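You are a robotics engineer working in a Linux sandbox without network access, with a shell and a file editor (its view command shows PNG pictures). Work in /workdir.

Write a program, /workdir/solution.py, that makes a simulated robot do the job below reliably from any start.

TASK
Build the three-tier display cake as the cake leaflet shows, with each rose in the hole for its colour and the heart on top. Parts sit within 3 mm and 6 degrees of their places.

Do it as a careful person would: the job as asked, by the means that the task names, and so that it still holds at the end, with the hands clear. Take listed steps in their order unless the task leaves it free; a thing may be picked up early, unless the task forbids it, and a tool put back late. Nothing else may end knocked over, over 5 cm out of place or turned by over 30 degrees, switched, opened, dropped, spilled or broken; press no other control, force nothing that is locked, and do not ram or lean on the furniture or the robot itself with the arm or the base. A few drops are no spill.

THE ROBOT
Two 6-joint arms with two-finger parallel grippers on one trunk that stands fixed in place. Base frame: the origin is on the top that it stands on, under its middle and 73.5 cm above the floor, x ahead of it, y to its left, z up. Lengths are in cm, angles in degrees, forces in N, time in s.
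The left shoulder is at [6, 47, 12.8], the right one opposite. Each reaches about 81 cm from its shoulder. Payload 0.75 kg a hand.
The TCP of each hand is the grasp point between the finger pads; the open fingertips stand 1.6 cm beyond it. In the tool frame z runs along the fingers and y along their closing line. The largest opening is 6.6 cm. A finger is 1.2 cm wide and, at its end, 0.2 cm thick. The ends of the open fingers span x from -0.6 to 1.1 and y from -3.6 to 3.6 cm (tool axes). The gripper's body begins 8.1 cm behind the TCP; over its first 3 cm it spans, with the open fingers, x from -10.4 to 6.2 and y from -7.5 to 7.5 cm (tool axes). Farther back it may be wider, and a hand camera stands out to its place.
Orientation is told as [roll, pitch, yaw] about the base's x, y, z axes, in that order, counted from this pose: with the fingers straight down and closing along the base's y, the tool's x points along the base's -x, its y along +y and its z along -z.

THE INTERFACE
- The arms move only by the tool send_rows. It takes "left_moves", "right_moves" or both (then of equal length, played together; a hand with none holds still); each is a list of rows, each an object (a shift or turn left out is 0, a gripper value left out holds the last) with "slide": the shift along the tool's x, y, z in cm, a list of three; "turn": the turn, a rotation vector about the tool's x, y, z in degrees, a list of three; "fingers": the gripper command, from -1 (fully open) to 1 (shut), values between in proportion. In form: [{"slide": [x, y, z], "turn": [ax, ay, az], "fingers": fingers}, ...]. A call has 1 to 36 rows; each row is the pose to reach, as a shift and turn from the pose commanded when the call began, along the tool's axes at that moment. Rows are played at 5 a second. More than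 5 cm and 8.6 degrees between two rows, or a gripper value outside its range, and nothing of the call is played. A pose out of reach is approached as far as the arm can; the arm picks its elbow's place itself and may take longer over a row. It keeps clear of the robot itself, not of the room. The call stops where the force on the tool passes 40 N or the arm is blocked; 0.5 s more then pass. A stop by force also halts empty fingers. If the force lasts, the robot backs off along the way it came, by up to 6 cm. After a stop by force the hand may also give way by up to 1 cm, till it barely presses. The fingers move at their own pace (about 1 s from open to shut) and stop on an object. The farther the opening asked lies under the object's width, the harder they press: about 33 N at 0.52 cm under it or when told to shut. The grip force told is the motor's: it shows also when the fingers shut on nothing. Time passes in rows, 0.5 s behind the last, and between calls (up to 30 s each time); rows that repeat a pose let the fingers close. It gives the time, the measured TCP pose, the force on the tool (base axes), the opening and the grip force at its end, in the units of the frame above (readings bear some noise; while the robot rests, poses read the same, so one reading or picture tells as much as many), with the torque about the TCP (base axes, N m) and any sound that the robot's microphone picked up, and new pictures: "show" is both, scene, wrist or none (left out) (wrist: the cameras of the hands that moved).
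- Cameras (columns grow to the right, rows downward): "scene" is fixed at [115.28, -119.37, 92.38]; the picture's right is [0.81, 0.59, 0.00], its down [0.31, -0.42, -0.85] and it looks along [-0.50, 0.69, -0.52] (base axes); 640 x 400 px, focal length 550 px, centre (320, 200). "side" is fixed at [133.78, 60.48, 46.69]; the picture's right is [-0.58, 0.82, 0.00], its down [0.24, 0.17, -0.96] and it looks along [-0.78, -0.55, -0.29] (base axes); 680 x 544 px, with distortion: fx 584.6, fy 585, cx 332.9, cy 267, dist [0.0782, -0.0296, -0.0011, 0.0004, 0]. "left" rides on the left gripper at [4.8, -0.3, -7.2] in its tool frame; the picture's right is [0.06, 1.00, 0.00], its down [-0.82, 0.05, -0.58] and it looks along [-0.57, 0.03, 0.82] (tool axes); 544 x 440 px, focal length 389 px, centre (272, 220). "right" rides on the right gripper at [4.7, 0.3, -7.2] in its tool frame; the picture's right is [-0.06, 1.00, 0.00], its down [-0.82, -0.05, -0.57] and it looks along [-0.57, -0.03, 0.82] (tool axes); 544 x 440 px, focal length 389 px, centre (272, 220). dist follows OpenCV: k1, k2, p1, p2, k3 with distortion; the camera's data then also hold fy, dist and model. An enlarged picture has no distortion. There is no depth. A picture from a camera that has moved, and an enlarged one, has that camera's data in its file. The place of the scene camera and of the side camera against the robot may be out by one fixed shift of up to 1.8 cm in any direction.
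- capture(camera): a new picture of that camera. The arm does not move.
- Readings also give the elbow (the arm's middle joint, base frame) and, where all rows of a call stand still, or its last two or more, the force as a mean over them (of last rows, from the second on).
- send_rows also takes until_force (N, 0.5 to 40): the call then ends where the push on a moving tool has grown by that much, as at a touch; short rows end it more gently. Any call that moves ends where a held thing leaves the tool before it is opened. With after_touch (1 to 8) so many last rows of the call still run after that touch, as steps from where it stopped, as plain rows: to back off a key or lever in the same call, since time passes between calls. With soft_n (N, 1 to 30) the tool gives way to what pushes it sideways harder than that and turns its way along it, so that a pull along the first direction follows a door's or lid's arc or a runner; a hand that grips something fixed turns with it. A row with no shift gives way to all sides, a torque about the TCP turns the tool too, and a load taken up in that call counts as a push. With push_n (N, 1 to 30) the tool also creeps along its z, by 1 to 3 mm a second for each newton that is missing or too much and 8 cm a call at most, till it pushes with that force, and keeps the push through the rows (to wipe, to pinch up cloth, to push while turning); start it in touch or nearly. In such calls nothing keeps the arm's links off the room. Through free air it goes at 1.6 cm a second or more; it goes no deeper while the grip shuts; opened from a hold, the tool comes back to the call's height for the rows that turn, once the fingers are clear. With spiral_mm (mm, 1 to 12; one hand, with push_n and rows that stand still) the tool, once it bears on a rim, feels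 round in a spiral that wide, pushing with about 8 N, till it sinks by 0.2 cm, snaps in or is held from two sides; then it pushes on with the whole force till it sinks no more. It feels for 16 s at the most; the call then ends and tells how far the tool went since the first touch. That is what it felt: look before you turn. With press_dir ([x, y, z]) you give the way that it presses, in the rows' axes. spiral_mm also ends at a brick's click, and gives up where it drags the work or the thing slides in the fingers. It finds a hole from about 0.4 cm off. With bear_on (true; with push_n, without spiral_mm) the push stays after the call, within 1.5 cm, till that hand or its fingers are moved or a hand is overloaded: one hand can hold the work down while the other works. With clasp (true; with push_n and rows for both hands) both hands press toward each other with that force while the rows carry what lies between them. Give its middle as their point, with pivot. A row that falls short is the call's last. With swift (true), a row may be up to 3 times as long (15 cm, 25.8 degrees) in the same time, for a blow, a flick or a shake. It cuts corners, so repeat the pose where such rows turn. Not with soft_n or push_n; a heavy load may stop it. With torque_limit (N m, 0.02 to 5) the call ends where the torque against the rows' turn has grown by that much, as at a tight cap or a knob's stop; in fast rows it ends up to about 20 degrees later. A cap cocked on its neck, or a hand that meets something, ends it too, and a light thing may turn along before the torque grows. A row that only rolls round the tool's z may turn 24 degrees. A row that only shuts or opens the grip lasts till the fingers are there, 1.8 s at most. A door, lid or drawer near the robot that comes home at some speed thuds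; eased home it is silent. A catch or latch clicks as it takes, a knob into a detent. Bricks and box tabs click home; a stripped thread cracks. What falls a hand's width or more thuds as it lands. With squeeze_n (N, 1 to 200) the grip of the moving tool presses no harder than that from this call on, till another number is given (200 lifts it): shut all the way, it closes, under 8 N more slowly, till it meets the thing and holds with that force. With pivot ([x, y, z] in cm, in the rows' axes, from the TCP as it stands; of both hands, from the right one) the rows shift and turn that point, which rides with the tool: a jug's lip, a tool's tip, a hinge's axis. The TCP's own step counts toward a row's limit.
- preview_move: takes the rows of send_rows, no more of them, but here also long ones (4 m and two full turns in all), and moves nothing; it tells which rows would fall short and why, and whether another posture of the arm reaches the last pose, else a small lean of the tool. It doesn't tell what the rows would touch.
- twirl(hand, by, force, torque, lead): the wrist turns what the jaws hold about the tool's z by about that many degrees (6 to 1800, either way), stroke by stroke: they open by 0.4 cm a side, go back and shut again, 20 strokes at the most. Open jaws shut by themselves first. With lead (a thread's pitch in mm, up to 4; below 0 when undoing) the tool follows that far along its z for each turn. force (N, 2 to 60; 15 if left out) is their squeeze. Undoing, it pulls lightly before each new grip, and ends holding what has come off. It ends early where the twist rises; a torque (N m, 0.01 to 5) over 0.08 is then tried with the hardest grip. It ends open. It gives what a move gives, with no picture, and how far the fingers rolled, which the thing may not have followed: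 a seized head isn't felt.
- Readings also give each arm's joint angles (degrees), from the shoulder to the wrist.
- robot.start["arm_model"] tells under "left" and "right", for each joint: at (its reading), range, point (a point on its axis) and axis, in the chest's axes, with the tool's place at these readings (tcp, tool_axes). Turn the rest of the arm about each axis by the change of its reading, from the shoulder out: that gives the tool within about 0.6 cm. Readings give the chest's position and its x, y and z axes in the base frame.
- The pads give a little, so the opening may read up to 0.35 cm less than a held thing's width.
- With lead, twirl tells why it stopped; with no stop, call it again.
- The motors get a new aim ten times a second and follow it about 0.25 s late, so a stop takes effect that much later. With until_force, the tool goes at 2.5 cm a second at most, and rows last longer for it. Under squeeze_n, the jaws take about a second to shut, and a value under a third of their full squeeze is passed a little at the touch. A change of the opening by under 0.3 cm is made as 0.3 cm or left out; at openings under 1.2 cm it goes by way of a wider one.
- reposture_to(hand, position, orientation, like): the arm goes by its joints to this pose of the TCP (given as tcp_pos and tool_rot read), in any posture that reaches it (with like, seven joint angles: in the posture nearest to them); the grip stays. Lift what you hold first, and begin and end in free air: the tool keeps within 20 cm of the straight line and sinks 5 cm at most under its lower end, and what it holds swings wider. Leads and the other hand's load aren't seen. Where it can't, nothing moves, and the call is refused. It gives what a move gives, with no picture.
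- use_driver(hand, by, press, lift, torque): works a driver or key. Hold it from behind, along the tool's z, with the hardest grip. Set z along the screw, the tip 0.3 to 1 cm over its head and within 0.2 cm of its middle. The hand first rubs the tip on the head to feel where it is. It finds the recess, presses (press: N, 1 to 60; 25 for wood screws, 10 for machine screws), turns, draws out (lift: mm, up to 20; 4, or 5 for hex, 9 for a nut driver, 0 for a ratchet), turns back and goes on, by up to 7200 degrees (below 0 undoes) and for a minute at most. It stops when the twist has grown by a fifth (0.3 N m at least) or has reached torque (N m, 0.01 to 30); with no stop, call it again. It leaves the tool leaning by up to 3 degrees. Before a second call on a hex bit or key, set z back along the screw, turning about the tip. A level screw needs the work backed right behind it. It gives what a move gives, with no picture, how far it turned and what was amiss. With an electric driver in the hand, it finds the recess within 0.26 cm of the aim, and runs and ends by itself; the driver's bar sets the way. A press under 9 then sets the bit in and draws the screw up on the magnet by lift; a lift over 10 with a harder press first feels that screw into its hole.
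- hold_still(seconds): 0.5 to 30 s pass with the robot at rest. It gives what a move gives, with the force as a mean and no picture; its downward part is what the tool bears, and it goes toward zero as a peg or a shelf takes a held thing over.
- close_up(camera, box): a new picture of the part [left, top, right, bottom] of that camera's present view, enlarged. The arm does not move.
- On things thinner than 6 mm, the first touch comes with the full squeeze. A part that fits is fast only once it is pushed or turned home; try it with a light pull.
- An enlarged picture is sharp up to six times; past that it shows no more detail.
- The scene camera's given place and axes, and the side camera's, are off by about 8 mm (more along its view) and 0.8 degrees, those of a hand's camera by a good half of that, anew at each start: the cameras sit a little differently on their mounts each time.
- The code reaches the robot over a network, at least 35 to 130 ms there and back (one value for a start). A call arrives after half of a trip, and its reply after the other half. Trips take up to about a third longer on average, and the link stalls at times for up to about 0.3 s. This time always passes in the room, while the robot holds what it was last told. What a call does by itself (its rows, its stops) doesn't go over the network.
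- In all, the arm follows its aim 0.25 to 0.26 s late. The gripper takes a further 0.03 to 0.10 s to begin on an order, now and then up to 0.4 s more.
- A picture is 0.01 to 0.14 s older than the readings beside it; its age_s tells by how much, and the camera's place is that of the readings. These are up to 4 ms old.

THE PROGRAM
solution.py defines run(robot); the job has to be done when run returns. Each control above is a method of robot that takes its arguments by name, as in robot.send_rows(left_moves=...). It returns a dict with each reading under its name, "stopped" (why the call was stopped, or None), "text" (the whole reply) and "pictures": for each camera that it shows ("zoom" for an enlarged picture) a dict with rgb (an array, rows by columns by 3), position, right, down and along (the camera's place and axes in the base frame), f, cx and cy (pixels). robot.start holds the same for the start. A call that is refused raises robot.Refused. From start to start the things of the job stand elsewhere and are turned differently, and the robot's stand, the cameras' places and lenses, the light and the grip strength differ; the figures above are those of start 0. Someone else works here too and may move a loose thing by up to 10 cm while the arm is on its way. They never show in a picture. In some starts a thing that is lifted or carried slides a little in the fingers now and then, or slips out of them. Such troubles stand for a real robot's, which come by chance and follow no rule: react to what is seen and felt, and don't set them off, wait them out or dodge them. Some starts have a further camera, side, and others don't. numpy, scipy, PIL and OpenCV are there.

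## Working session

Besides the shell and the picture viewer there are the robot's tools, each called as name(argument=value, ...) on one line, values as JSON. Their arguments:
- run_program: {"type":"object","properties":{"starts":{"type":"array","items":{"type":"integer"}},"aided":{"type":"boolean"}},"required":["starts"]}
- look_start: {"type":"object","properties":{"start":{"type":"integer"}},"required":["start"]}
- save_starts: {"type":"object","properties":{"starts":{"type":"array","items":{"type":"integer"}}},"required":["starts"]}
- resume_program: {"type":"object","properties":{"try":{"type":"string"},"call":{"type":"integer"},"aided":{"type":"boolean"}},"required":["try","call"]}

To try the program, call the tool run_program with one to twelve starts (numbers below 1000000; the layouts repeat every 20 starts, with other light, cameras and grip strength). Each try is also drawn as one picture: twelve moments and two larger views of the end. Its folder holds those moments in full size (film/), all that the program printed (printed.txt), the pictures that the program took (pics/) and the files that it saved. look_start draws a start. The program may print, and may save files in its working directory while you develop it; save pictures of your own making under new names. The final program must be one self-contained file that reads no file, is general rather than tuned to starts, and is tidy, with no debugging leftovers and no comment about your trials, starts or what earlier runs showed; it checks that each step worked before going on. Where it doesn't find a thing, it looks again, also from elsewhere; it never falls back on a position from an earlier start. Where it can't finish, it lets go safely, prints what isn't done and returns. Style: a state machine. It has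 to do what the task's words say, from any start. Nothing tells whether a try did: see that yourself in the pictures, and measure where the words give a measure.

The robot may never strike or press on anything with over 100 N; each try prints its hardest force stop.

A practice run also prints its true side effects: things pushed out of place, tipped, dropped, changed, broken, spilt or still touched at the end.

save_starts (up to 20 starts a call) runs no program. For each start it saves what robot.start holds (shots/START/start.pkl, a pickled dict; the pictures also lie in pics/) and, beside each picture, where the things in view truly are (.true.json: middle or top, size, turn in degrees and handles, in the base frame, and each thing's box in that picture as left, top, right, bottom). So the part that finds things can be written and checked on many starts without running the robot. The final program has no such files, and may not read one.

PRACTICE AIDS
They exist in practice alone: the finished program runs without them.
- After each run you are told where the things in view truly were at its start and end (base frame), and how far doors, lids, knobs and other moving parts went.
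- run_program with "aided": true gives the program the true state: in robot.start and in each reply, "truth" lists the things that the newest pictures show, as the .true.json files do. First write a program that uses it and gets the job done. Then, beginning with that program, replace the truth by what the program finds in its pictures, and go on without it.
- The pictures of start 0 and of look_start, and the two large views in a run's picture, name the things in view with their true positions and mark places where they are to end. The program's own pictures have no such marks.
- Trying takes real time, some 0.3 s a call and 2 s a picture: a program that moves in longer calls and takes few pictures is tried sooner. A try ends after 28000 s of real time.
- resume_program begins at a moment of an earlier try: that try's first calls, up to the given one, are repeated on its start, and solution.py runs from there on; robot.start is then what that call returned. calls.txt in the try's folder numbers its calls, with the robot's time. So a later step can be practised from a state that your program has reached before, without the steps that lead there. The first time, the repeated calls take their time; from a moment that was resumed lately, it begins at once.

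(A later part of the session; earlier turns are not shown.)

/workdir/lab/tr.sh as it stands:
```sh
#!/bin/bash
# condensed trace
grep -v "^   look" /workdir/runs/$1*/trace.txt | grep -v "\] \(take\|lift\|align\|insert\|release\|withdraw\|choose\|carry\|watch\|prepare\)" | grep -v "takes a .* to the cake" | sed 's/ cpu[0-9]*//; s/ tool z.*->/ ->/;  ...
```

run_program(starts=[240,244,249,256,257,258,259,263], aided=true)

```text
start 240: the program ran to its end; ended at 1024 s after 739 calls; force stops 0; side effects: none; picture: runs/025_start240/film.png
truly, at the start (base frame, cm): bottom tier middle [47.0, -0.9, 4.1], turned 69.0 degrees; pillar middle [46.7, -30.8, 3.6], turned -113.0 degrees; pillar middle [57.9, -20.6, 3.0], turned -26.0 degrees; pillar middle [45.2, -41.9, 1.0], turned 5.0 degrees; pillar middle [46.4, -26.6, 3.3], turned -16.0 degrees; pillar middle [52.2, -23.6, 4.5], turned 88.0 degrees; red rose middle [62.5, -24.6, 3.0], turned -82.0 degrees; red rose middle [50.7, -36.1, 1.8], turned -91.0 degrees; middle tier middle [38.5, 22.5, 4.9], turned 90.0 degrees; red rose middle [56.1, 24.4, 3.0], turned -63.0 degrees; pink rose middle [51.8, -32.1, 2.3], turned -61.0 degrees; pink rose middle [30.2, -25.4, 1.8], turned 66.0 degrees; pillar middle [62.8, -16.6, 2.2], turned -129.0 degrees; pink rose middle [64.9, 11.4, 1.8], turned -11.0 degrees; yellow rose middle [46.3, -18.6, 3.0], turned -103.0 degrees; yellow rose middle [57.4, -27.9, 3.0], turned -76.0 degrees
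truly, at the end (base frame, cm): bottom tier middle [47.0, -0.9, 4.1], turned 69.0 degrees; pillar middle [49.4, 0.8, 17.6], turned -143.0 degrees; pillar middle [42.8, 0.7, 8.5], turned -78.0 degrees; pillar middle [47.8, -5.5, 8.5], turned 59.0 degrees; pillar middle [44.4, 0.0, 17.6], turned 12.0 degrees; pillar middle [50.6, 2.0, 8.5], turned 172.0 degrees; red rose middle [40.0, 1.8, 7.2], turned -15.0 degrees; red rose middle [48.2, -8.4, 7.2], turned -108.0 degrees; middle tier middle [47.1, -1.0, 14.7], turned -171.0 degrees; red rose middle [52.9, 3.8, 7.2], turned -124.0 degrees; pink rose middle [54.1, -3.6, 7.2], turned 80.0 degrees; pink rose middle [41.1, -5.7, 7.2], turned 66.0 degrees; pillar middle [47.6, -3.9, 17.6], turned -80.0 degrees; pink rose middle [45.9, 6.6, 7.2], turned -22.0 degrees; yellow rose middle [43.7, -3.7, 16.3], turned -91.0 degrees; yellow rose middle [51.2, -2.6, 16.3], turned -60.0 degrees
seated 18 visits {'survey': 1, 'approach': 19, 'recover': 0} calls 739 cpu 167 MB 405

start 244: the program ran to its end; ended at 953 s after 705 calls; force stops 0; side effects: none; picture: runs/025_start244/film.png
truly, at the start (base frame, cm): bottom tier middle [42.5, -2.5, 4.1], turned 90.0 degrees; pillar middle [45.6, -24.7, 4.5], turned -108.0 degrees; pillar middle [49.8, -21.6, 4.5], turned 36.0 degrees; pillar middle [40.4, -25.0, 4.0], turned 139.0 degrees; pillar middle [32.6, -39.6, 4.5], turned 4.0 degrees; pillar middle [59.4, -8.9, 4.5], turned -15.0 degrees; red rose middle [30.1, -31.0, 1.8], turned -65.0 degrees; red rose middle [61.8, -16.5, 3.0], turned -39.0 degrees; middle tier middle [38.5, 17.5, 4.9], turned 90.0 degrees; red rose middle [61.3, 20.1, 3.0], turned -34.0 degrees; pink rose middle [47.5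, -17.2, 3.0], turned 79.0 degrees; pink rose middle [61.6, -38.2, 3.0], turned -7.0 degrees; pillar middle [51.5, -31.5, 4.5], turned -139.0 degrees; pink rose middle [52.2, 12.2, 3.0], turned -171.0 degrees; yellow rose middle [33.4, -18.5, 3.0], turned 61.0 degrees; yellow rose middle [45.3, -32.0, 2.2], turned 60.0 degrees
truly, at the end (base frame, cm): bottom tier middle [42.5, -2.5, 4.1], turned 90.0 degrees; pillar middle [44.0, -0.1, 17.6], turned -164.0 degrees; pillar middle [44.0, -5.1, 17.6], turned 42.0 degrees; pillar middle [39.7, -2.6, 17.6], turned -176.0 degrees; pillar middle [44.8, 1.5, 8.5], turned 155.0 degrees; pillar middle [37.9, -2.6, 8.5], turned 5.0 degrees; red rose middle [46.3, 4.1, 7.2], turned -83.0 degrees; red rose middle [46.3, -9.0, 7.2], turned -4.0 degrees; middle tier middle [42.6, -2.6, 14.7], turned -150.0 degrees; red rose middle [34.9, -2.5, 7.2], turned -65.0 degrees; pink rose middle [50.1, -2.6, 7.2], turned 174.0 degrees; pink rose middle [38.7, -9.1, 7.2], turned 58.0 degrees; pillar middle [44.8, -6.5, 8.5], turned -98.0 degrees; pink rose middle [38.7, 4.1, 7.2], turned 172.0 degrees; yellow rose middle [40.4, -6.5, 16.3], turned 56.0 degrees; yellow rose middle [47.0, -2.6, 16.3], turned 157.0 degrees
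seated 18 visits {'survey': 1, 'approach': 18, 'recover': 0} calls 705 cpu 159 MB 403

start 249: the program ran to its end; ended at 931 s after 674 calls; force stops 0; side effects: none; picture: runs/025_start249/film.png
truly, at the start (base frame, cm): bottom tier middle [42.5, 2.5, 4.1], turned 90.0 degrees; pillar middle [32.2, -22.9, 4.5], turned -6.0 degrees; pillar middle [40.4, -19.7, 4.0], turned -101.0 degrees; pillar middle [32.7, -16.2, 4.5], turned -172.0 degrees; pillar middle [42.0, -35.3, 4.5], turned -88.0 degrees; pillar middle [31.9, -10.8, 4.5], turned -136.0 degrees; red rose middle [63.0, -11.1, 3.0], turned 20.0 degrees; red rose middle [59.8, -35.3, 3.0], turned 8.0 degrees; middle tier middle [40.7, 23.4, 4.9], turned 47.0 degrees; red rose middle [57.1, 19.6, 3.0], turned -136.0 degrees; pink rose middle [33.9, -35.1, 3.0], turned -137.0 degrees; pink rose middle [47.6, -35.4, 3.0], turned -130.0 degrees; pillar middle [51.1, -22.4, 4.5], turned -4.0 degrees; pink rose middle [61.3, 7.3, 3.0], turned 16.0 degrees; yellow rose middle [56.9, 10.3, 3.0], turned -95.0 degrees; yellow rose middle [62.2, -25.3, 3.0], turned 140.0 degrees
truly, at the end (base frame, cm): bottom tier middle [42.5, 2.5, 4.1], turned 90.0 degrees; pillar middle [37.9, 2.5, 8.5], turned -48.0 degrees; pillar middle [44.0, 0.0, 17.6], turned -81.0 degrees; pillar middle [44.8, 6.5, 8.5], turned 102.0 degrees; pillar middle [39.6, 2.5, 17.6], turned -132.0 degrees; pillar middle [44.0, 5.0, 17.6], turned -163.0 degrees; red rose middle [46.3, -4.1, 7.2], turned 104.0 degrees; red rose middle [34.9, 2.5, 7.2], turned -20.0 degrees; middle tier middle [42.5, 2.5, 14.7], turned 91.0 degrees; red rose middle [46.3, 9.1, 7.2], turned 118.0 degrees; pink rose middle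 [50.0, 2.5, 7.2], turned -171.0 degrees; pink rose middle [38.7, -4.1, 7.2], turned -95.0 degrees; pillar middle [44.8, -1.5, 8.5], turned 13.0 degrees; pink rose middle [38.7, 9.1, 7.2], turned -12.0 degrees; yellow rose middle [40.2, 6.3, 16.3], turned -101.0 degrees; yellow rose middle [40.4, -1.3, 16.3], turned 180.0 degrees
seated 18 visits {'survey': 1, 'approach': 19, 'recover': 0} calls 674 cpu 162 MB 404

start 256: the program ran to its end; ended at 1090 s after 773 calls; force stops 0; side effects: none; picture: runs/025_start256/film.png
truly, at the start (base frame, cm): bottom tier middle [47.5, 2.5, 4.1], turned 90.0 degrees; pillar middle [45.3, -35.3, 4.5], turned -35.0 degrees; pillar middle [64.7, -20.0, 4.5], turned 126.0 degrees; pillar middle [44.0, -30.9, 4.5], turned 84.0 degrees; pillar middle [37.2, -36.4, 3.3], turned 119.0 degrees; pillar middle [61.2, -13.9, 4.5], turned -92.0 degrees; red rose middle [41.7, -13.6, 3.0], turned 126.0 degrees; red rose middle [37.9, -22.7, 3.0], turned 149.0 degrees; middle tier middle [43.5, 22.5, 4.9], turned 90.0 degrees; red rose middle [50.3, 40.3, 3.0], turned 90.0 degrees; pink rose middle [68.9, -32.5, 3.0], turned -79.0 degrees; pink rose middle [65.0, 7.3, 3.0], turned 60.0 degrees; pillar middle [37.9, -10.5, 4.5], turned -175.0 degrees; pink rose middle [68.1, 29.8, 3.0], turned -117.0 degrees; yellow rose middle [36.4, -30.8, 3.0], turned 24.0 degrees; yellow rose middle [45.0, -11.4, 3.0], turned 52.0 degrees
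truly, at the end (base frame, cm): bottom tier middle [47.5, 2.5, 4.1], turned 90.0 degrees; pillar middle [49.0, -0.1, 17.6], turned -34.0 degrees; pillar middle [49.8, 6.5, 8.5], turned 155.0 degrees; pillar middle [49.8, -1.5, 8.5], turned 155.0 degrees; pillar middle [44.6, 2.4, 17.6], turned 131.0 degrees; pillar middle [42.9, 2.4, 8.5], turned -54.0 degrees; red rose middle [51.3, -4.1, 7.2], turned -65.0 degrees; red rose middle [39.9, 2.4, 7.2], turned -167.0 degrees; middle tier middle [47.6, 2.4, 14.7], turned -149.0 degrees; red rose middle [51.3, 9.0, 7.2], turned 100.0 degrees; pink rose middle [43.7, -4.1, 7.2], turned -23.0 degrees; pink rose middle [43.7, 9.1, 7.2], turned 24.0 degrees; pillar middle [49.0, 5.0, 17.6], turned 172.0 degrees; pink rose middle [55.1, 2.5, 7.2], turned -108.0 degrees; yellow rose middle [45.4, -1.3, 16.3], turned 79.0 degrees; yellow rose middle [51.9, 2.5, 16.3], turned 84.0 degrees
seated 18 visits {'survey': 1, 'approach': 21, 'recover': 0} calls 773 cpu 182 MB 390

start 257: the program ran to its end; ended at 969 s after 737 calls; force stops 0; side effects: none; picture: runs/025_start257/film.png
truly, at the start (base frame, cm): bottom tier middle [47.5, 2.5, 4.1], turned 90.0 degrees; pillar middle [51.1, -23.8, 4.5], turned -19.0 degrees; pillar middle [50.5, -41.7, 1.0], turned -179.0 degrees; pillar middle [65.6, -3.4, 4.5], turned 146.0 degrees; pillar middle [36.6, -29.0, 4.5], turned 20.0 degrees; pillar middle [36.5, -23.9, 4.5], turned -10.0 degrees; red rose middle [58.3, -34.4, 3.0], turned 77.0 degrees; red rose middle [65.6, -35.4, 3.0], turned 4.0 degrees; middle tier middle [43.5, 22.5, 4.9], turned 90.0 degrees; red rose middle [67.8, 32.8, 3.0], turned -34.0 degrees; pink rose middle [37.6,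 -14.5, 3.0], turned -28.0 degrees; pink rose middle [50.7, -15.0, 2.3], turned -84.0 degrees; pillar middle [56.0, -24.5, 4.5], turned 48.0 degrees; pink rose middle [45.5, 39.3, 3.0], turned -172.0 degrees; yellow rose middle [69.5, 3.4, 1.8], turned -104.0 degrees; yellow rose middle [47.2, -13.4, 3.0], turned -43.0 degrees
truly, at the end (base frame, cm): bottom tier middle [47.5, 2.5, 4.1], turned 90.0 degrees; pillar middle [49.8, -1.5, 8.5], turned 37.0 degrees; pillar middle [49.0, 5.0, 17.6], turned -72.0 degrees; pillar middle [44.7, 2.5, 17.6], turned -179.0 degrees; pillar middle [49.0, 0.0, 17.6], turned 27.0 degrees; pillar middle [49.8, 6.5, 8.5], turned -97.0 degrees; red rose middle [51.3, -4.1, 7.2], turned 115.0 degrees; red rose middle [39.9, 2.5, 7.2], turned 81.0 degrees; middle tier middle [47.5, 2.5, 14.7], turned -149.0 degrees; red rose middle [51.3, 9.0, 7.2], turned -74.0 degrees; pink rose middle [43.7, -4.2, 7.2], turned 73.0 degrees; pink rose middle [55.1, 2.5, 7.2], turned -158.0 degrees; pillar middle [42.9, 2.5, 8.5], turned 122.0 degrees; pink rose middle [43.7, 9.0, 7.2], turned -149.0 degrees; yellow rose middle [45.2, 6.3, 16.3], turned 14.0 degrees; yellow rose middle [51.9, 2.6, 16.3], turned 3.0 degrees
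seated 18 visits {'survey': 2, 'approach': 20, 'recover': 0} calls 737 cpu 157 MB 387

start 258: the program ran to its end; ended at 1079 s after 772 calls; force stops 0; side effects: none; picture: runs/025_start258/film.png
truly, at the start (base frame, cm): bottom tier middle [42.5, -2.5, 4.1], turned 90.0 degrees; pillar middle [61.5, -33.6, 4.5], turned -149.0 degrees; pillar middle [62.8, -28.6, 4.5], turned 168.0 degrees; pillar middle [60.1, -1.9, 4.5], turned -93.0 degrees; pillar middle [31.6, -19.5, 4.5], turned 96.0 degrees; pillar middle [59.7, -23.5, 4.5], turned 119.0 degrees; red rose middle [52.0, -25.6, 2.9], turned 170.0 degrees; red rose middle [59.6, -15.9, 3.0], turned 101.0 degrees; middle tier middle [39.8, 18.0, 4.9], turned -162.0 degrees; red rose middle [64.5, 22.8, 1.8], turned 0.0 degrees; pink rose middle [42.8, -18.9, 3.0], turned -18.0 degrees; pink rose middle [47.7, -19.6, 3.0], turned -1.0 degrees; pillar middle [34.6, -40.1, 4.5], turned 90.0 degrees; pink rose middle [60.7, 28.6, 3.0], turned -75.0 degrees; yellow rose middle [63.9, -6.7, 3.0], turned 92.0 degrees; yellow rose middle [52.3, -18.6, 3.0], turned -64.0 degrees
truly, at the end (base frame, cm): bottom tier middle [42.5, -2.5, 4.1], turned 90.0 degrees; pillar middle [44.8, -6.5, 8.5], turned -102.0 degrees; pillar middle [39.7, -2.6, 17.6], turned -172.0 degrees; pillar middle [44.0, 0.0, 17.6], turned -101.0 degrees; pillar middle [37.9, -2.5, 8.5], turned 93.0 degrees; pillar middle [44.8, 1.5, 8.5], turned 160.0 degrees; red rose middle [46.3, -9.1, 7.2], turned 100.0 degrees; red rose middle [34.9, -2.5, 7.2], turned 65.0 degrees; middle tier middle [42.6, -2.5, 14.7], turned 91.0 degrees; red rose middle [46.3, 4.1, 7.2], turned -93.0 degrees; pink rose middle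 [50.1, -2.5, 7.2], turned 92.0 degrees; pink rose middle [38.8, -9.1, 7.2], turned 20.0 degrees; pillar middle [44.1, -5.1, 17.6], turned -134.0 degrees; pink rose middle [38.7, 4.1, 7.2], turned -107.0 degrees; yellow rose middle [47.0, -2.5, 16.3], turned 118.0 degrees; yellow rose middle [40.4, -6.4, 16.3], turned -83.0 degrees
seated 18 visits {'survey': 1, 'approach': 20, 'recover': 0} calls 772 cpu 178 MB 411

start 259: the program ran to its end; ended at 1121 s after 799 calls; force stops 0; side effects: none; picture: runs/025_start259/film.png
truly, at the start (base frame, cm): bottom tier middle [42.5, -2.5, 4.1], turned 90.0 degrees; pillar middle [35.9, -19.3, 4.5], turned -149.0 degrees; pillar middle [50.3, -28.4, 4.5], turned -64.0 degrees; pillar middle [58.5, -17.5, 4.5], turned -57.0 degrees; pillar middle [49.2, -19.9, 4.5], turned -102.0 degrees; pillar middle [43.6, -16.8, 4.5], turned -52.0 degrees; red rose middle [47.1, -43.0, 1.8], turned 0.0 degrees; red rose middle [32.7, -37.7, 3.0], turned 42.0 degrees; middle tier middle [38.5, 17.5, 4.9], turned 90.0 degrees; red rose middle [60.2, 11.1, 3.0], turned 108.0 degrees; pink rose middle [62.1, -13.4, 3.0], turned 97.0 degrees; pink rose middle [45.9, -24.4, 3.0], turned -173.0 degrees; pillar middle [59.8, -23.8, 4.5], turned -49.0 degrees; pink rose middle [53.3, 15.6, 3.0], turned -118.0 degrees; yellow rose middle [59.7, -37.8, 3.0], turned -44.0 degrees; yellow rose middle [53.7, -39.6, 3.0], turned 1.0 degrees
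truly, at the end (base frame, cm): bottom tier middle [42.5, -2.5, 4.1], turned 90.0 degrees; pillar middle [44.8, 1.4, 8.5], turned -160.0 degrees; pillar middle [44.0, -5.1, 17.6], turned -42.0 degrees; pillar middle [39.7, -2.6, 17.6], turned -27.0 degrees; pillar middle [44.1, -0.1, 17.6], turned -38.0 degrees; pillar middle [37.9, -2.6, 8.5], turned -37.0 degrees; red rose middle [46.3, -9.1, 7.2], turned 142.0 degrees; red rose middle [34.9, -2.5, 7.2], turned 94.0 degrees; middle tier middle [42.6, -2.6, 14.7], turned -150.0 degrees; red rose middle [46.3, 4.0, 7.2], turned 79.0 degrees; pink rose middle [50.1, -2.5, 7.2], turned -120.0 degrees; pink rose middle [38.7, -9.1, 7.2], turned -140.0 degrees; pillar middle [44.8, -6.5, 8.5], turned -17.0 degrees; pink rose middle [38.7, 4.0, 7.2], turned -151.0 degrees; yellow rose middle [40.3, -6.4, 16.3], turned -4.0 degrees; yellow rose middle [47.0, -2.6, 16.3], turned 152.0 degrees
seated 18 visits {'survey': 2, 'approach': 22, 'recover': 1} calls 799 cpu 191 MB 406

start 263: the program ran to its end; ended at 1136 s after 779 calls; force stops 0; side effects: none; picture: runs/025_start263/film.png
truly, at the start (base frame, cm): bottom tier middle [57.4, 0.5, 4.1], turned 90.0 degrees; pillar middle [66.8, -17.3, 4.5], turned -137.0 degrees; pillar middle [62.5, -13.8, 4.5], turned -35.0 degrees; pillar middle [39.3, 5.6, 4.5], turned -115.0 degrees; pillar middle [36.6, -31.1, 4.5], turned 62.0 degrees; pillar middle [38.9, -1.8, 4.5], turned -21.0 degrees; red rose middle [47.3, -36.1, 1.8], turned 152.0 degrees; red rose middle [54.9, -15.7, 3.0], turned 86.0 degrees; middle tier middle [43.5, 22.5, 4.9], turned 90.0 degrees; red rose middle [43.7, 8.9, 3.0], turned 134.0 degrees; pink rose middle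 [64.7, -29.1, 3.0], turned -64.0 degrees; pink rose middle [57.0, -40.2, 1.0], turned 82.0 degrees; pillar middle [31.8, -35.4, 1.0], turned -89.0 degrees; pink rose middle [62.6, 41.5, 1.8], turned -13.0 degrees; yellow rose middle [69.5, -24.9, 1.8], turned 73.0 degrees; yellow rose middle [39.6, -36.1, 1.8], turned 95.0 degrees
truly, at the end (base frame, cm): bottom tier middle [57.4, 0.5, 4.1], turned 90.0 degrees; pillar middle [59.7, -3.5, 8.5], turned -126.0 degrees; pillar middle [52.8, 0.4, 8.5], turned -36.0 degrees; pillar middle [59.7, 4.4, 8.5], turned -50.0 degrees; pillar middle [54.6, 0.4, 17.6], turned 153.0 degrees; pillar middle [58.9, 2.9, 17.6], turned 9.0 degrees; red rose middle [61.2, -6.1, 7.2], turned 158.0 degrees; red rose middle [49.8, 0.5, 7.2], turned 46.0 degrees; middle tier middle [57.5, 0.4, 14.7], turned 90.0 degrees; red rose middle [61.2, 7.0, 7.2], turned 119.0 degrees; pink rose middle [53.6, 7.1, 7.2], turned -113.0 degrees; pink rose middle [53.6, -6.2, 7.2], turned 53.0 degrees; pillar middle [58.9, -2.1, 17.6], turned 142.0 degrees; pink rose middle [65.0, 0.5, 7.2], turned 29.0 degrees; yellow rose middle [55.2, -3.3, 16.3], turned 79.0 degrees; yellow rose middle [61.8, 0.4, 16.3], turned 92.0 degrees
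seated 18 visits {'survey': 2, 'approach': 21, 'recover': 0} calls 779 cpu 161 MB 374
```

```bash
cd /workdir; cat mk.sh; tail -3 /tmp/l24.txt; wc -l src/*.py | tail -20; ls runs | tail -12; free -m; df -h . | tail -1
```

```text
#!/bin/bash
# mk.sh final | mk.sh [seated transfers]
cd /workdir
if [ "$1" = final ]; then cat src/*.py > solution.py; else
( cat src/*.py; echo "LIMIT=dict(seated=${1:-99},transfers=${2:-60},trust=${3:-0},noroses=${4:-0},wall=${WALL:-3900}); STATE_NAMES='prepare survey choose approach take lift carry align insert release withdraw recover verify finish nudge watch lower'.split()"; cat exp/dev.py ) > solution.py; fi
python3 -c "import ast;ast.parse(open('solution.py').read())"
/workdir/runs/024_start242 271 pictures; held: {'middle': (4, 0.8, 0), 'top': (4, 0.75, 0), 'pillar': (26, 0.82, 0), 'red': (10, 0.5, 0), 'pink': (17, 0.55, 0), 'yellow': (13, 0.5, 0), 'heart': (5, 0.82, 0)}
/workdir/runs/024_start243 264 pictures; held: {'middle': (3, 0.82, 0), 'top': (5, 0.76, 0), 'pillar': (30, 0.76, 0), 'red': (15, 0.51, 0), 'pink': (12, 0.54, 0), 'yellow': (12, 0.5, 0), 'heart': (5, 0.8, 0)}
1506.0412743091583
   136 src/00_head.py
   232 src/10_shapes.py
    95 src/20_kit.py
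    44 src/25_net.py
   238 src/30_views.py
   157 src/40_search.py
   121 src/50_reach.py
    56 src/55_calibration.py
   184 src/60_arm.py
    66 src/62_router.py
   276 src/65_scene.py
   382 src/70_plan.py
   374 src/80_build.py
  3687 src/99_weights.py
  6048 total
024_start234
024_start235
024_start242
024_start243
025_start240
025_start244
025_start249
025_start256
025_start257
025_start258
025_start259
025_start263
               total        used        free      shared  buff/cache   available
Mem:            3984         386        3338          13         516        3597
Swap:              0           0           0
/dev/vda        252G  9.3G   72G  12% /
```

```bash
cd /workdir/lab; ./tr.sh 025_start259 130 | grep -v MISSED | head -120
```

```text
[17 t23] survey
The right arm takes a red rose to a better spot.
[46 t81] approach red [ 48.5 -42.75 1.86] axis [ 0.02 0.01 -1. ] -> [ 26.86 -38.09 1.09] safety 0.75 w 2.6
The left arm takes a heart to a better spot.
[76 t135] approach heart [62.1 4.7 1.86] axis [-0.84 -0.54 -0.09] -> [51.36 31.25 1.24] safety 0.57 w 3.8
The left arm takes a heart to a better spot.
[81 t151] approach heart [62.1 4.73 1.89] axis [-0.83 -0.54 -0.11] -> [51.36 31.25 1.24] safety 0.40 w 3.8
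[239 t354] approach pink [ 63.47 -13.14 2.99] axis [ 0.01 -0.01 1. ] -> [51.48 -2.23 5.35] safety 1.32 w 2.6
[448 t634] approach middle [39.86 17.75 4.85] axis [-0. -0. 1.] -> [43.87 -2.22 11. ] safety 2.00 w 1.7
 STOP 462 stopped in row 6 (left hand): the held thing left the tool; the commanded pose is now the measured one
In state carry: the left arm: stopped in row 6 (left hand): the held thing left the tool; the commanded pose is now the measured o
[462 t658] recover
The middle tier has to be found anew.
[467 t660] survey
[790 t1102] verify
[798 t1116] finish
The cake is built.
```

```bash
cd /workdir; ./mk.sh final; ls -la solution.py; python3 -c "
import importlib.util,time
t=time.time()
s=importlib.util.spec_from_file_location('s','solution.py');m=importlib.util.module_from_spec(s);s.loader.exec_module(m);print(time.time()-t, m.run)"; grep -n "open(\|np.load\|pickle\|truth\|os\.\|import " solution.py | head -30; grep -n -A14 "462" runs/025_start259/trace.txt | cut -c1-200 | head -60
```

```text
-rw-r--r-- 1 agent agent 568780 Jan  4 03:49 solution.py
0.5362012386322021 <function run at 0x7fcc6ca851c0>
5:import base64
6:import collections
7:import dataclasses
8:import functools
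9:import itertools
10:import zlib
12:import cv2
13:import numpy as np
14:from numpy.lib.stride_tricks import sliding_window_view
15:from scipy.optimize import linear_sum_assignment
16:from scipy.spatial import ConvexHull
17:from scipy.spatial.distance import cdist
18:from scipy.spatial.transform import Rotation
172:[319 t462 cpu88] choose RESUME 319
173-The right arm takes a red rose to the cake.
174:[319 t462 cpu90] approach red [ 26.9  -36.17   1.2 ] axis [0.03 1.   0.09] tool z [-0.17 -0.17 -0.97] y [-0.98  0.01  0.17] -> [47.66 -8.82  5.34] safety 1.07 w 2.6
175-   look [322, 323] r fit 0.60 hand 0.04/0.1 | part a 0.74 d[ 0.06  0.01 -0.05] 0
176-[323 t472 cpu91] take
177-   look [325, 326] r fit 0.66 hand 0.07/0.1 | part a 0.73 d[ 0.01 -0.02  0.01] 1
178-[328 t480 cpu92] lift
179-   look [330, 331] r fit 0.63 hand 0.04/0.1 | part a 0.65 d[ 0.12 -0.03  0.04] 2 | in hand [ 0.06 -0.03 -0.01  0.18  2.22 -0.86] w 2.44
180-[331 t482 cpu92] choose
181-[331 t482 cpu92] carry
182-[333 t490 cpu92] watch
183-   look [334, 335] r fit 0.57 hand 0.01/0.0 | part a 0.66 d[-0.08  0.07  0.06] 0 | to target [-0.1  -0.01  3.74] tilt 0.1
184-[335 t490 cpu93] align
185-   look [341, 342] r fit 0.56 hand 0.02/0.1 | part a 0.63 d[ 0.05 -0.   -0.  ] 0 | to target [0.08 0.04 1.08] tilt 0.3
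186-[342 t497 cpu94] insert
187-   look [345, 346] r fit 0.65 hand 0.05/0.2 | part a 0.60 d[-0.01  0.   -0.  ] 0 | to target [-0.   -0.   -0.08] tilt 0.5
188-[346 t501 cpu94] release
--
265:   STOP 462 stopped in row 6 (left hand): the held thing left the tool; the commanded pose is now the measured one
266-In state carry: the left arm: stopped in row 6 (left hand): the held thing left the tool; the commanded pose is now the measured one
267:[462 t658 cpu120] recover
268-The middle tier has to be found anew.
269-   look [466, 467] l fit 0.69 hand 0.01/0.1
270-[467 t660 cpu121] choose
271-[467 t660 cpu121] survey
272-   look [468]
273-   look [470] l fit 0.56 hand 0.03/0.1
274-   look [472] l fit 0.64 hand 0.06/0.1
275-Not found: nothing
276-[473 t672 cpu124] choose RESUME 473
277-The left arm takes a middle tier to the cake.
278-[473 t672 cpu124] approach middle [42.09 13.18  4.84] axis [0. 0. 1.] tool z [-0.66 -0.4  -0.64] y [ 0.52 -0.86  0.  ] -> [43.85 -2.26 11.  ] safety 2.00 w 1.7
279-   look [476, 477] l fit 0.53 hand 0.05/0.1 | part a 0.59 d[ 0.04  0.01 -0.03] 0
280-[477 t679 cpu124] take
281-   look [479, 480] l fit 0.54 hand 0.03/0.1 | part a 0.64 d[0.01 0.02 0.01] 0
```

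```bash
cd /workdir; cat src/80_build.py
```

```text
# ---------------------------------------------------------------------------------------------- the state machine

SIDES = {"left": 1, "right": -1}
SQUEEZE = {"pillar": 12, "heart": 10, "middle": 30, "top": 25, **dict.fromkeys(ROSES, 6)}
SURVEY_POINTS = [(40, 34, 2), (56, 36, 2), (60, 20, 2), (62, 4, 2), (46, 20, 2), (36, 16, 2)]  # on the left; mirrored on the right
ROUGH_AIM, FINE_AIM = spread(0.25, 3), spread([0.06, 0.06, 0.15], [1.5, 1.5, 3])
GRASP_AIM, TIER_AIM = spread([0.1, 0.1, 0.12], 2), spread([0.08, 0.08, 0.15], [0.7, 0.7, 1])


class Builder:
    """Builds the cake.  Each state is a method that does one thing, checks it, and returns the next state."""

    def __init__(self, robot):
        self.robot = robot
        self.arms = [Arm(robot, side) for side in SIDES]
        self.scene = Scene(robot, self.arms)
        self.transfer = self.arm = self.part = self.place = self.target = None
        self.watchers, self.foreseen, self.skipped, self.visits = [], set(), set(), collections.Counter()

    def run(self, state):
        while state:
            self.visits[state.__name__] += 1
            try:
                state = state()
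            except (Interrupted, self.robot.Refused) as trouble:
                print(f"In state {state.__name__}: {trouble}")
                state = None if state == self.finish else self.recover if self.visits["recover"] < 32 else self.finish

    # ------------------------------------------------------------------------------------------ what the states share

    def other(self, arm):
        return self.arms[1 - self.arms.index(arm)]

    def obstacles(self, without=None):
        return [body for body in self.scene.bodies + self.scene.strayed if without not in body.chain()] + [Table]

    def planner(self):
        return Planner(self.arms, self.scene.board, self.obstacles())

    def go(self, arm, q, extra=()):
        """Moves an arm by a free way, the slower the less room there is."""
        for margin, pace in ((2.5, 0.6 if arm.held else 1), (1.4, 0.5), (0.6, 0.3)):
            router = Router(arm, q, self.obstacles() + self.other(arm).bodies() + list(extra), margin)
            if way := router.plain_way() or router.winding_way():
                return arm.follow(way, pace)
        raise Interrupted(f"the {arm.side} arm finds no free way")

    def park(self, arm, extra=()):
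        side = SIDES[arm.side]
        q = arm.joints_for(pose([34, 54 * side, 28], tool_rot(10 * side, 0)))
        if np.abs(q - arm.q).max() > 5:
            self.go(arm, q, extra)

    def aim_camera(self, arm, point, away, elevations, subject=None, extra=()):
        """Brings a hand's camera to where it sees a point, from another side than the scene camera; tells whether it did."""
        other, point = self.other(arm).bodies(), np.asarray(point, float)
        bodies, screens = self.obstacles() + other + list(extra), self.obstacles(subject) + other
        for q in viewpoints(arm, point, away, elevations, self.scene.camera.eye, bodies, screens)[:8]:
            if way := Router(arm, q, bodies, 2.5).plain_way():
                arm.opening_asked = FULL_OPENING
                arm.follow(way)
                return True
        return False

    def cake(self):
        """The tiers that are in the cake, by their kinds."""
        return {tier.kind: tier for tier in self.scene.of_kind(*TIER_TOP) if tier.kind == "bottom" or tier.seat}

    def open_places(self, step):
        tier, filled = self.cake().get(step[0]), {body.seat for body in self.scene.bodies}
        return [place for kind in step[1] if tier for place in places_on(tier, kind) if place not in filled]

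    def steps_left(self):
        """The leaflet's steps from the first one that isn't done."""
        for index, step in enumerate(LEAFLET_STEPS):
            if step[0] not in self.cake() or set(self.open_places(step)) - self.skipped:
                return LEAFLET_STEPS[index:]
        return []

    def take_stock(self):
        """Notes which parts sit in their places now."""
        for part in self.scene.of_kind(*SUNK):
            if part.seat and not part.seat.holds(part):
                part.leave_seat()
        for step in LEAFLET_STEPS:
            for place in self.open_places(step):
                for part in self.scene.bodies:
                    if not part.bearer and place.holds(part):
                        part.seat = place
                        part.ride_on(place.bearer)
                        break

    def goal(self, rise):
        """The tool's pose at which the held part is so far above its target.  At the end of the reach the part leans a little."""
        at, across = raised(self.target.at, rise * UP), unit(np.cross(self.target.middle - self.arm.shoulder, UP))
        leans = [0] if self.arm.is_laden() else np.arange(0, 5.1, 0.5)
        tools = np.array([nudged(at, np.r_[0, 0, 0, lean * across]) for lean in leans]) @ inverse(self.part.offset)
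        return tools[np.minimum(self.arm.joints_for(tools)[:, 2], JOINT_LOW[2] + 6).argmax()]

    def examine(self, part):
        """Looks at a part from where the hand is, and tries whether another pose fits it better."""
        views = self.scene.look(self.watchers, part.middle, 4 + part.radius)
        if part in self.scene.bodies and part.kind in SMALL_PARTS and not self.place.holds(part):
            self.scene.refit(part, views)

    def look_at_work(self, in_touch=False):
        """Looks at the held part and its place; tells whether both are still there."""
        self.scene.look(self.watchers, self.part.at[:3, 3], 4 + self.part.radius, in_touch)
        return self.arm.held is not None and self.place.bearer in self.scene.bodies

    # ------------------------------------------------------------------------------------------ the states

    def prepare(self):
        """Takes the arms aside, measures where their cameras sit, and finds the board."""
        for arm in self.arms:
            side = SIDES[arm.side]
            arm.take_known_aim(arm.joints_for(pose([38, 42 * side, 30], tool_rot(-10 * side, 0))))
            views = []
            for opening in (0.8, 2.4, 4.2):
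                arm.set_fingers(opening)
                views.append((View(arm.picture()), [Body(kind, at) for kind, at in arm.fingers()]))
            arm.mount = fit_mount(arm.mount, views[::-1])
            self.park(arm)
        return self.survey if any(self.scene.find_board() for _ in range(2)) else self.finish

    def survey(self):
        """Looks for missing things: where they were lost or glimpsed, or else over the whole table."""
        scene, clutter = self.scene, [Body("clutter", pose())]
        near, scene.lost_at = scene.lost_at[:3], []
        views = [view for point in near or WHOLE_TABLE for view in scene.look([], point, 17)]
        scene.search(views, ("bottom", "middle"))
        for arm in self.arms:
            side = SIDES[arm.side]
            points = [p for p in near for _ in range(2) if p[1] * side > -8] if near else np.multiply(SURVEY_POINTS, [1, side, 1])
            if len(points) and not arm.held and scene.missing():
                self.park(self.other(arm), clutter)
                for point in points:
                    if self.aim_camera(arm, point, 27, (45, 85), extra=clutter):
                        views += [view for view in scene.look([arm]) if view.fit > 0.25]
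        hints = scene.search(views, KIT)
        scene.lost_at += [] if near else hints
        print("Not found:", ", ".join(NAMES[kind] for kind in scene.missing()) or "nothing")
        return self.choose

    def choose(self):
        """Decides what to do next."""
        scene, holding = self.scene, self.arm and self.arm.held
        self.take_stock()
        if self.visits["approach"] > 70 or self.visits["recover"] > 25:
            return self.lower if holding else self.finish
        if "bottom" in scene.missing() and self.may_retry("bottom tier", 4):
            return self.survey
        if holding:
            return self.carry
        if scene.lost_at:
            return self.survey
        if "bottom" in scene.missing():
            return self.finish
        if not (steps := self.steps_left()):
            return self.verify
        places = [place for place in self.open_places(steps[0]) if place not in self.skipped]
        parts = [part for part in scene.of_kind(*{place.kind for place in places}) if not part.seat]
        for body in scene.bodies:
            body.level()
        planner, transfer = self.planner(), None
        if len(steps) not in self.foreseen:
            transfer = planner.foresee(steps, self.cake())
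            self.foreseen |= set() if transfer and self.may_retry("fetch", 12) else {len(steps)}
        transfer = transfer or planner.choose(parts, places)
        if transfer:
            self.transfer, self.arm, self.part, self.place = transfer, transfer.arm, transfer.part, transfer.place
            print(f"The {self.arm.side} arm takes a {NAMES[self.part.kind]} to {'the cake' if self.place.final else 'a better spot'}.")
            return self.approach
        if self.may_retry(len(steps), 4):
            for part in parts * (self.visits[len(steps)] % 2):
                scene.lose(part)
            return self.survey
        if places[0].kind not in ROSES:
            return self.finish
        self.skipped |= set(places)
        return self.choose

    def may_retry(self, what, times):
        self.visits[what] += 1
        return self.visits[what] <= times

    def approach(self):
        """Brings the open hand before the part and checks that the part is still there."""
        arm, part, self.watchers, self.target = self.arm, self.part, [self.arm], None
        self.park(self.other(arm))
        expected = part.at @ self.transfer.tool
        arm.opening_asked = widest_opening(expected, self.transfer.width, self.obstacles(part))
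        self.go(arm, arm.nearest_joints(raised(expected, STAND_OFF * way_out(arm, expected, self.obstacles()))))
        self.examine(part)
        moved = gap(expected, part.at @ self.transfer.tool, part.middle)
        if part not in self.scene.bodies or length(moved[:3]) > 0.7 or length(moved[3:]) > 12:
            return self.choose
        return self.choose if self.transfer.safety < 0.7 and self.may_retry(("second thought", part), 1) else self.take

    def take(self):
        """Puts the fingers about the part, shuts them, and checks the opening."""
        arm, part = self.arm, self.part
        for _ in range(3):
            self.transfer = self.planner().amended(self.transfer, arm.hand.at)
            if self.transfer.safety <= 0:
                part.failures[arm.side] += 1
                return self.withdraw
            tool, width = self.transfer.tool, self.transfer.width
            goal = part.at @ tool
            arm.opening_asked = widest_opening(goal, width, self.obstacles(part))
            arm.settle(raised(goal, 2 * way_out(arm, goal, self.obstacles())), PAD, ROUGH_AIM)
            self.scene.look([arm], part.middle)
            if part not in self.scene.bodies:
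                return self.withdraw
            moved = gap(goal, part.at @ tool, apply(goal, PAD))
            if length(moved[:3]) < 0.3 and length(moved[3:]) < 4:
                break
        arm.follow([arm.nearest_joints(raised(goal, moved[:3]))], 0.3)
        arm.settle(raised(goal, moved[:3]), PAD, GRASP_AIM, 4)
        arm.set_fingers(0, squeeze_n=SQUEEZE[part.kind])
        part.ride_on(arm.hand)
        part.offset = nudged(inverse(tool), gap(inverse(tool), part.offset, PAD) * [1, 0, 1, 0, 1, 0], PAD)  # the pads set it square
        arm.held = part
        if -0.9 < arm.opening - width < 0.5 + 0.5 * (width < 1):
            return self.lift
        print(f"The fingers stopped at {arm.opening:.2f} cm, not at about {width} cm.")
        part.failures[arm.side] += 1
        return self.release

    def lift(self):
        """Lifts the part, and sees how it lies in the fingers."""
        arm, part = self.arm, self.part
        goal = raised(arm.hand.at, 4 * UP)
        arm.slide(4 * UP, 0.25, in_touch=True)
        arm.settle(goal, PAD, spread(0.6, 5), 3)
        self.scene.look([arm], part.middle)
        part.failures[arm.side] += not arm.held
        return self.choose

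    def carry(self):
        """Brings the held part over a place that the arm can put it in as it holds it."""
        arm, part, steps = self.arm, self.part, self.steps_left()
        places = [place for place in self.open_places(steps[0]) if place.kind == part.kind] if steps else []
        places = [self.place] * (self.place in places or not self.place.final) + places
        rests = resting_places(part, self.scene.board, self.obstacles(part))
        if not self.may_retry(("carry", self.visits["approach"]), 4 if self.place.final else 2):
            places = []
        self.target = self.planner().set_down(arm, itertools.chain(places, rests))
        if self.target is None or not self.may_retry(("rest", self.visits["approach"]), 10):
            return self.lower
        part.failures[arm.side] += self.place.final and not self.target.bearer.final
        if self.target.bearer.key != self.place.key or self.watchers == [arm]:
            self.watchers = [arm]
            self.park(self.other(arm))
        self.place = self.target.bearer
        self.go(arm, arm.nearest_joints(self.goal(self.place.sunk + 1.8)))
        return self.watch

    def watch(self):
        """Looks at the part over its place.  Where that is hard to see, or has gone wrong, the other hand looks too."""
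        arm, part, place = self.arm, self.part, self.place
        if self.watchers == [arm] and place.sunk and (part.kind in SYMMETRY or part.failures[place.key] > 1):
            away, elevations = (19, (-5, 15)) if arm.is_laden() else (17, (10, 50))
            if self.aim_camera(self.other(arm), place.middle + place.sunk * UP, away, elevations, part):
                self.watchers.append(self.other(arm))
        return self.align if self.look_at_work() else self.choose

    def align(self):
        """Brings the part's lower end just over its hole, till pictures show it to be there."""
        arm, rise = self.arm, self.place.sunk - self.target.offset[2, 3] + 0.35
        tolerance = TIER_AIM if arm.is_laden() else FINE_AIM if self.place.sunk else ROUGH_AIM
        for attempt in range(5):
            if length(gap(arm.hand.at, self.goal(rise))[:2]) > 1.5 or not arm.reaches(self.goal(rise)):
                break
            arm.settle(self.goal(rise), self.part.offset[:3, 3], tolerance)
            if not self.look_at_work():
                return self.choose
            if arm.fine_step(self.goal(rise), self.part.offset[:3, 3], tolerance)[1] < max(1.8, 1.8 * attempt - 2):
                return self.insert if arm.reaches(self.goal(rise)) else self.carry
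        return self.carry

    def insert(self):
        """Lowers the part into its place, and checks that it goes in."""
        arm, part, place = self.arm, self.part, self.place
        for rise in sorted({max(place.sunk - 0.8 - self.target.offset[2, 3], 0), 0}, reverse=True):
            arm.press(self.goal(rise), part.offset[:3, 3], TIER_AIM if arm.is_laden() else FINE_AIM, 2 if rise else 3)
            if not self.look_at_work(in_touch=True):
                return self.choose
            off = gap(raised(self.target.at, rise * UP), part.at)
            if place.sunk and (off[2] > 0.45 or length(off[:2]) > 0.3):
                print(f"The {NAMES[part.kind]} doesn't go in.")
                part.failures[place.key] += 1
                arm.slide((place.sunk + 0.5) * UP, 0.25, in_touch=True)
                return self.carry
        return self.release

    def lower(self):
        """Lowers a part for which there is no place, till it touches what is under it."""
        arm, part = self.arm, self.part
        drops = np.arange(0, 40, 0.2)
        tools = np.array([raised(arm.hand.at, -drop * UP) for drop in drops])
        gaps = arm.gaps(arm.nearest_joints(tools), self.obstacles(), 1)
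        arm.slide(-drops[np.argmax(gaps < 0.2)] * UP, 0.25, in_touch=True)
        part.failures[arm.side] += 1
        self.target = None
        return self.release

    def release(self):
        """Opens the fingers as far as there is room."""
        arm, part = self.arm, self.part
        part.ride_on(None)
        arm.held = None
        if self.target and self.place.sunk:
            part.at = raised(part.at, (self.place.middle - part.at[:3, 3]) * UP)
        arm.set_fingers(widest_opening(arm.hand.at, max(arm.opening, self.transfer.width), self.obstacles(part)))
        return self.withdraw

    def withdraw(self):
        """Takes the open hand away, and sees where the part has come to rest."""
        arm, part, scene = self.arm, self.part, self.scene
        arm.slide(STAND_OFF * way_out(arm, arm.hand.at, self.obstacles()), 0.25, in_touch=True)
        if part in scene.bodies:
            part.doubt = spread(0.2, 5)
            self.examine(part)
            self.take_stock()
            if self.target and self.place.final:
                print(f"The {NAMES[part.kind]} {'sits' if part.seat else 'does not sit'} in its place.")
                part.failures[arm.side] += not part.seat
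        return self.choose

    def recover(self):
        """After a move that ended early: gets the arms free, and sees what is still in the hand."""
        if not all(arm.aim_known for arm in self.arms):
            reply = self.robot.hold_still(seconds=0.5)
            for arm in self.arms:
                arm.guess_aim(reply)
        for arm in self.arms:
            if arm.held and arm.is_shut():
                self.scene.lose(arm.held)
            if not arm.held:
                arm.opening_asked = min(arm.opening + 0.8 * (arm.opening_asked == 0), FULL_OPENING)
            if arm.gaps(arm.q[None], self.obstacles(), 4)[0] < 2.5 and not arm.is_twisted:
                arm.extra_sag = np.zeros(6)
                arm.slide(5 * (UP if arm.held else way_out(arm, arm.hand.at, self.obstacles())), 0.4, in_touch=True)
            if not arm.aim_known:
                inward = (6 * UP - 12 * heading(arm.q[0])) * arm.is_twisted
                arm.take_known_aim(arm.nearest_joints(raised(arm.hand.at, inward), 20) - arm.sag(arm.q))
        if self.arm:
            self.part.failures[self.arm.side] += 1
            self.scene.look([self.arm], self.part.middle, 12)
        return self.choose

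    def verify(self):
        """Looks at the finished cake from both sides."""
        bottom = self.cake()["bottom"]
        for arm in self.arms:
            self.park(self.other(arm))
            if self.aim_camera(arm, bottom.middle + 9 * UP, 28, (10, 45), bottom):
                self.scene.look([arm], bottom.middle + 12 * UP, 16)
        self.take_stock()
        return self.choose if self.steps_left() and self.may_retry("repair", 3) else self.finish

    def finish(self):
        """Tells what isn't done, and takes the hands away."""
        left = collections.Counter(KIT) - collections.Counter(body.kind for body in self.scene.bodies if body.seat or body.kind == "bottom")
        print("Not in place: " + ", ".join(f"{count} x {NAMES[kind]}" for kind, count in left.items()) if left else "The cake is built.")
        for arm in self.arms:
            self.park(arm)


def run(robot):
    builder = Builder(robot)
    builder.run(builder.prepare)
```

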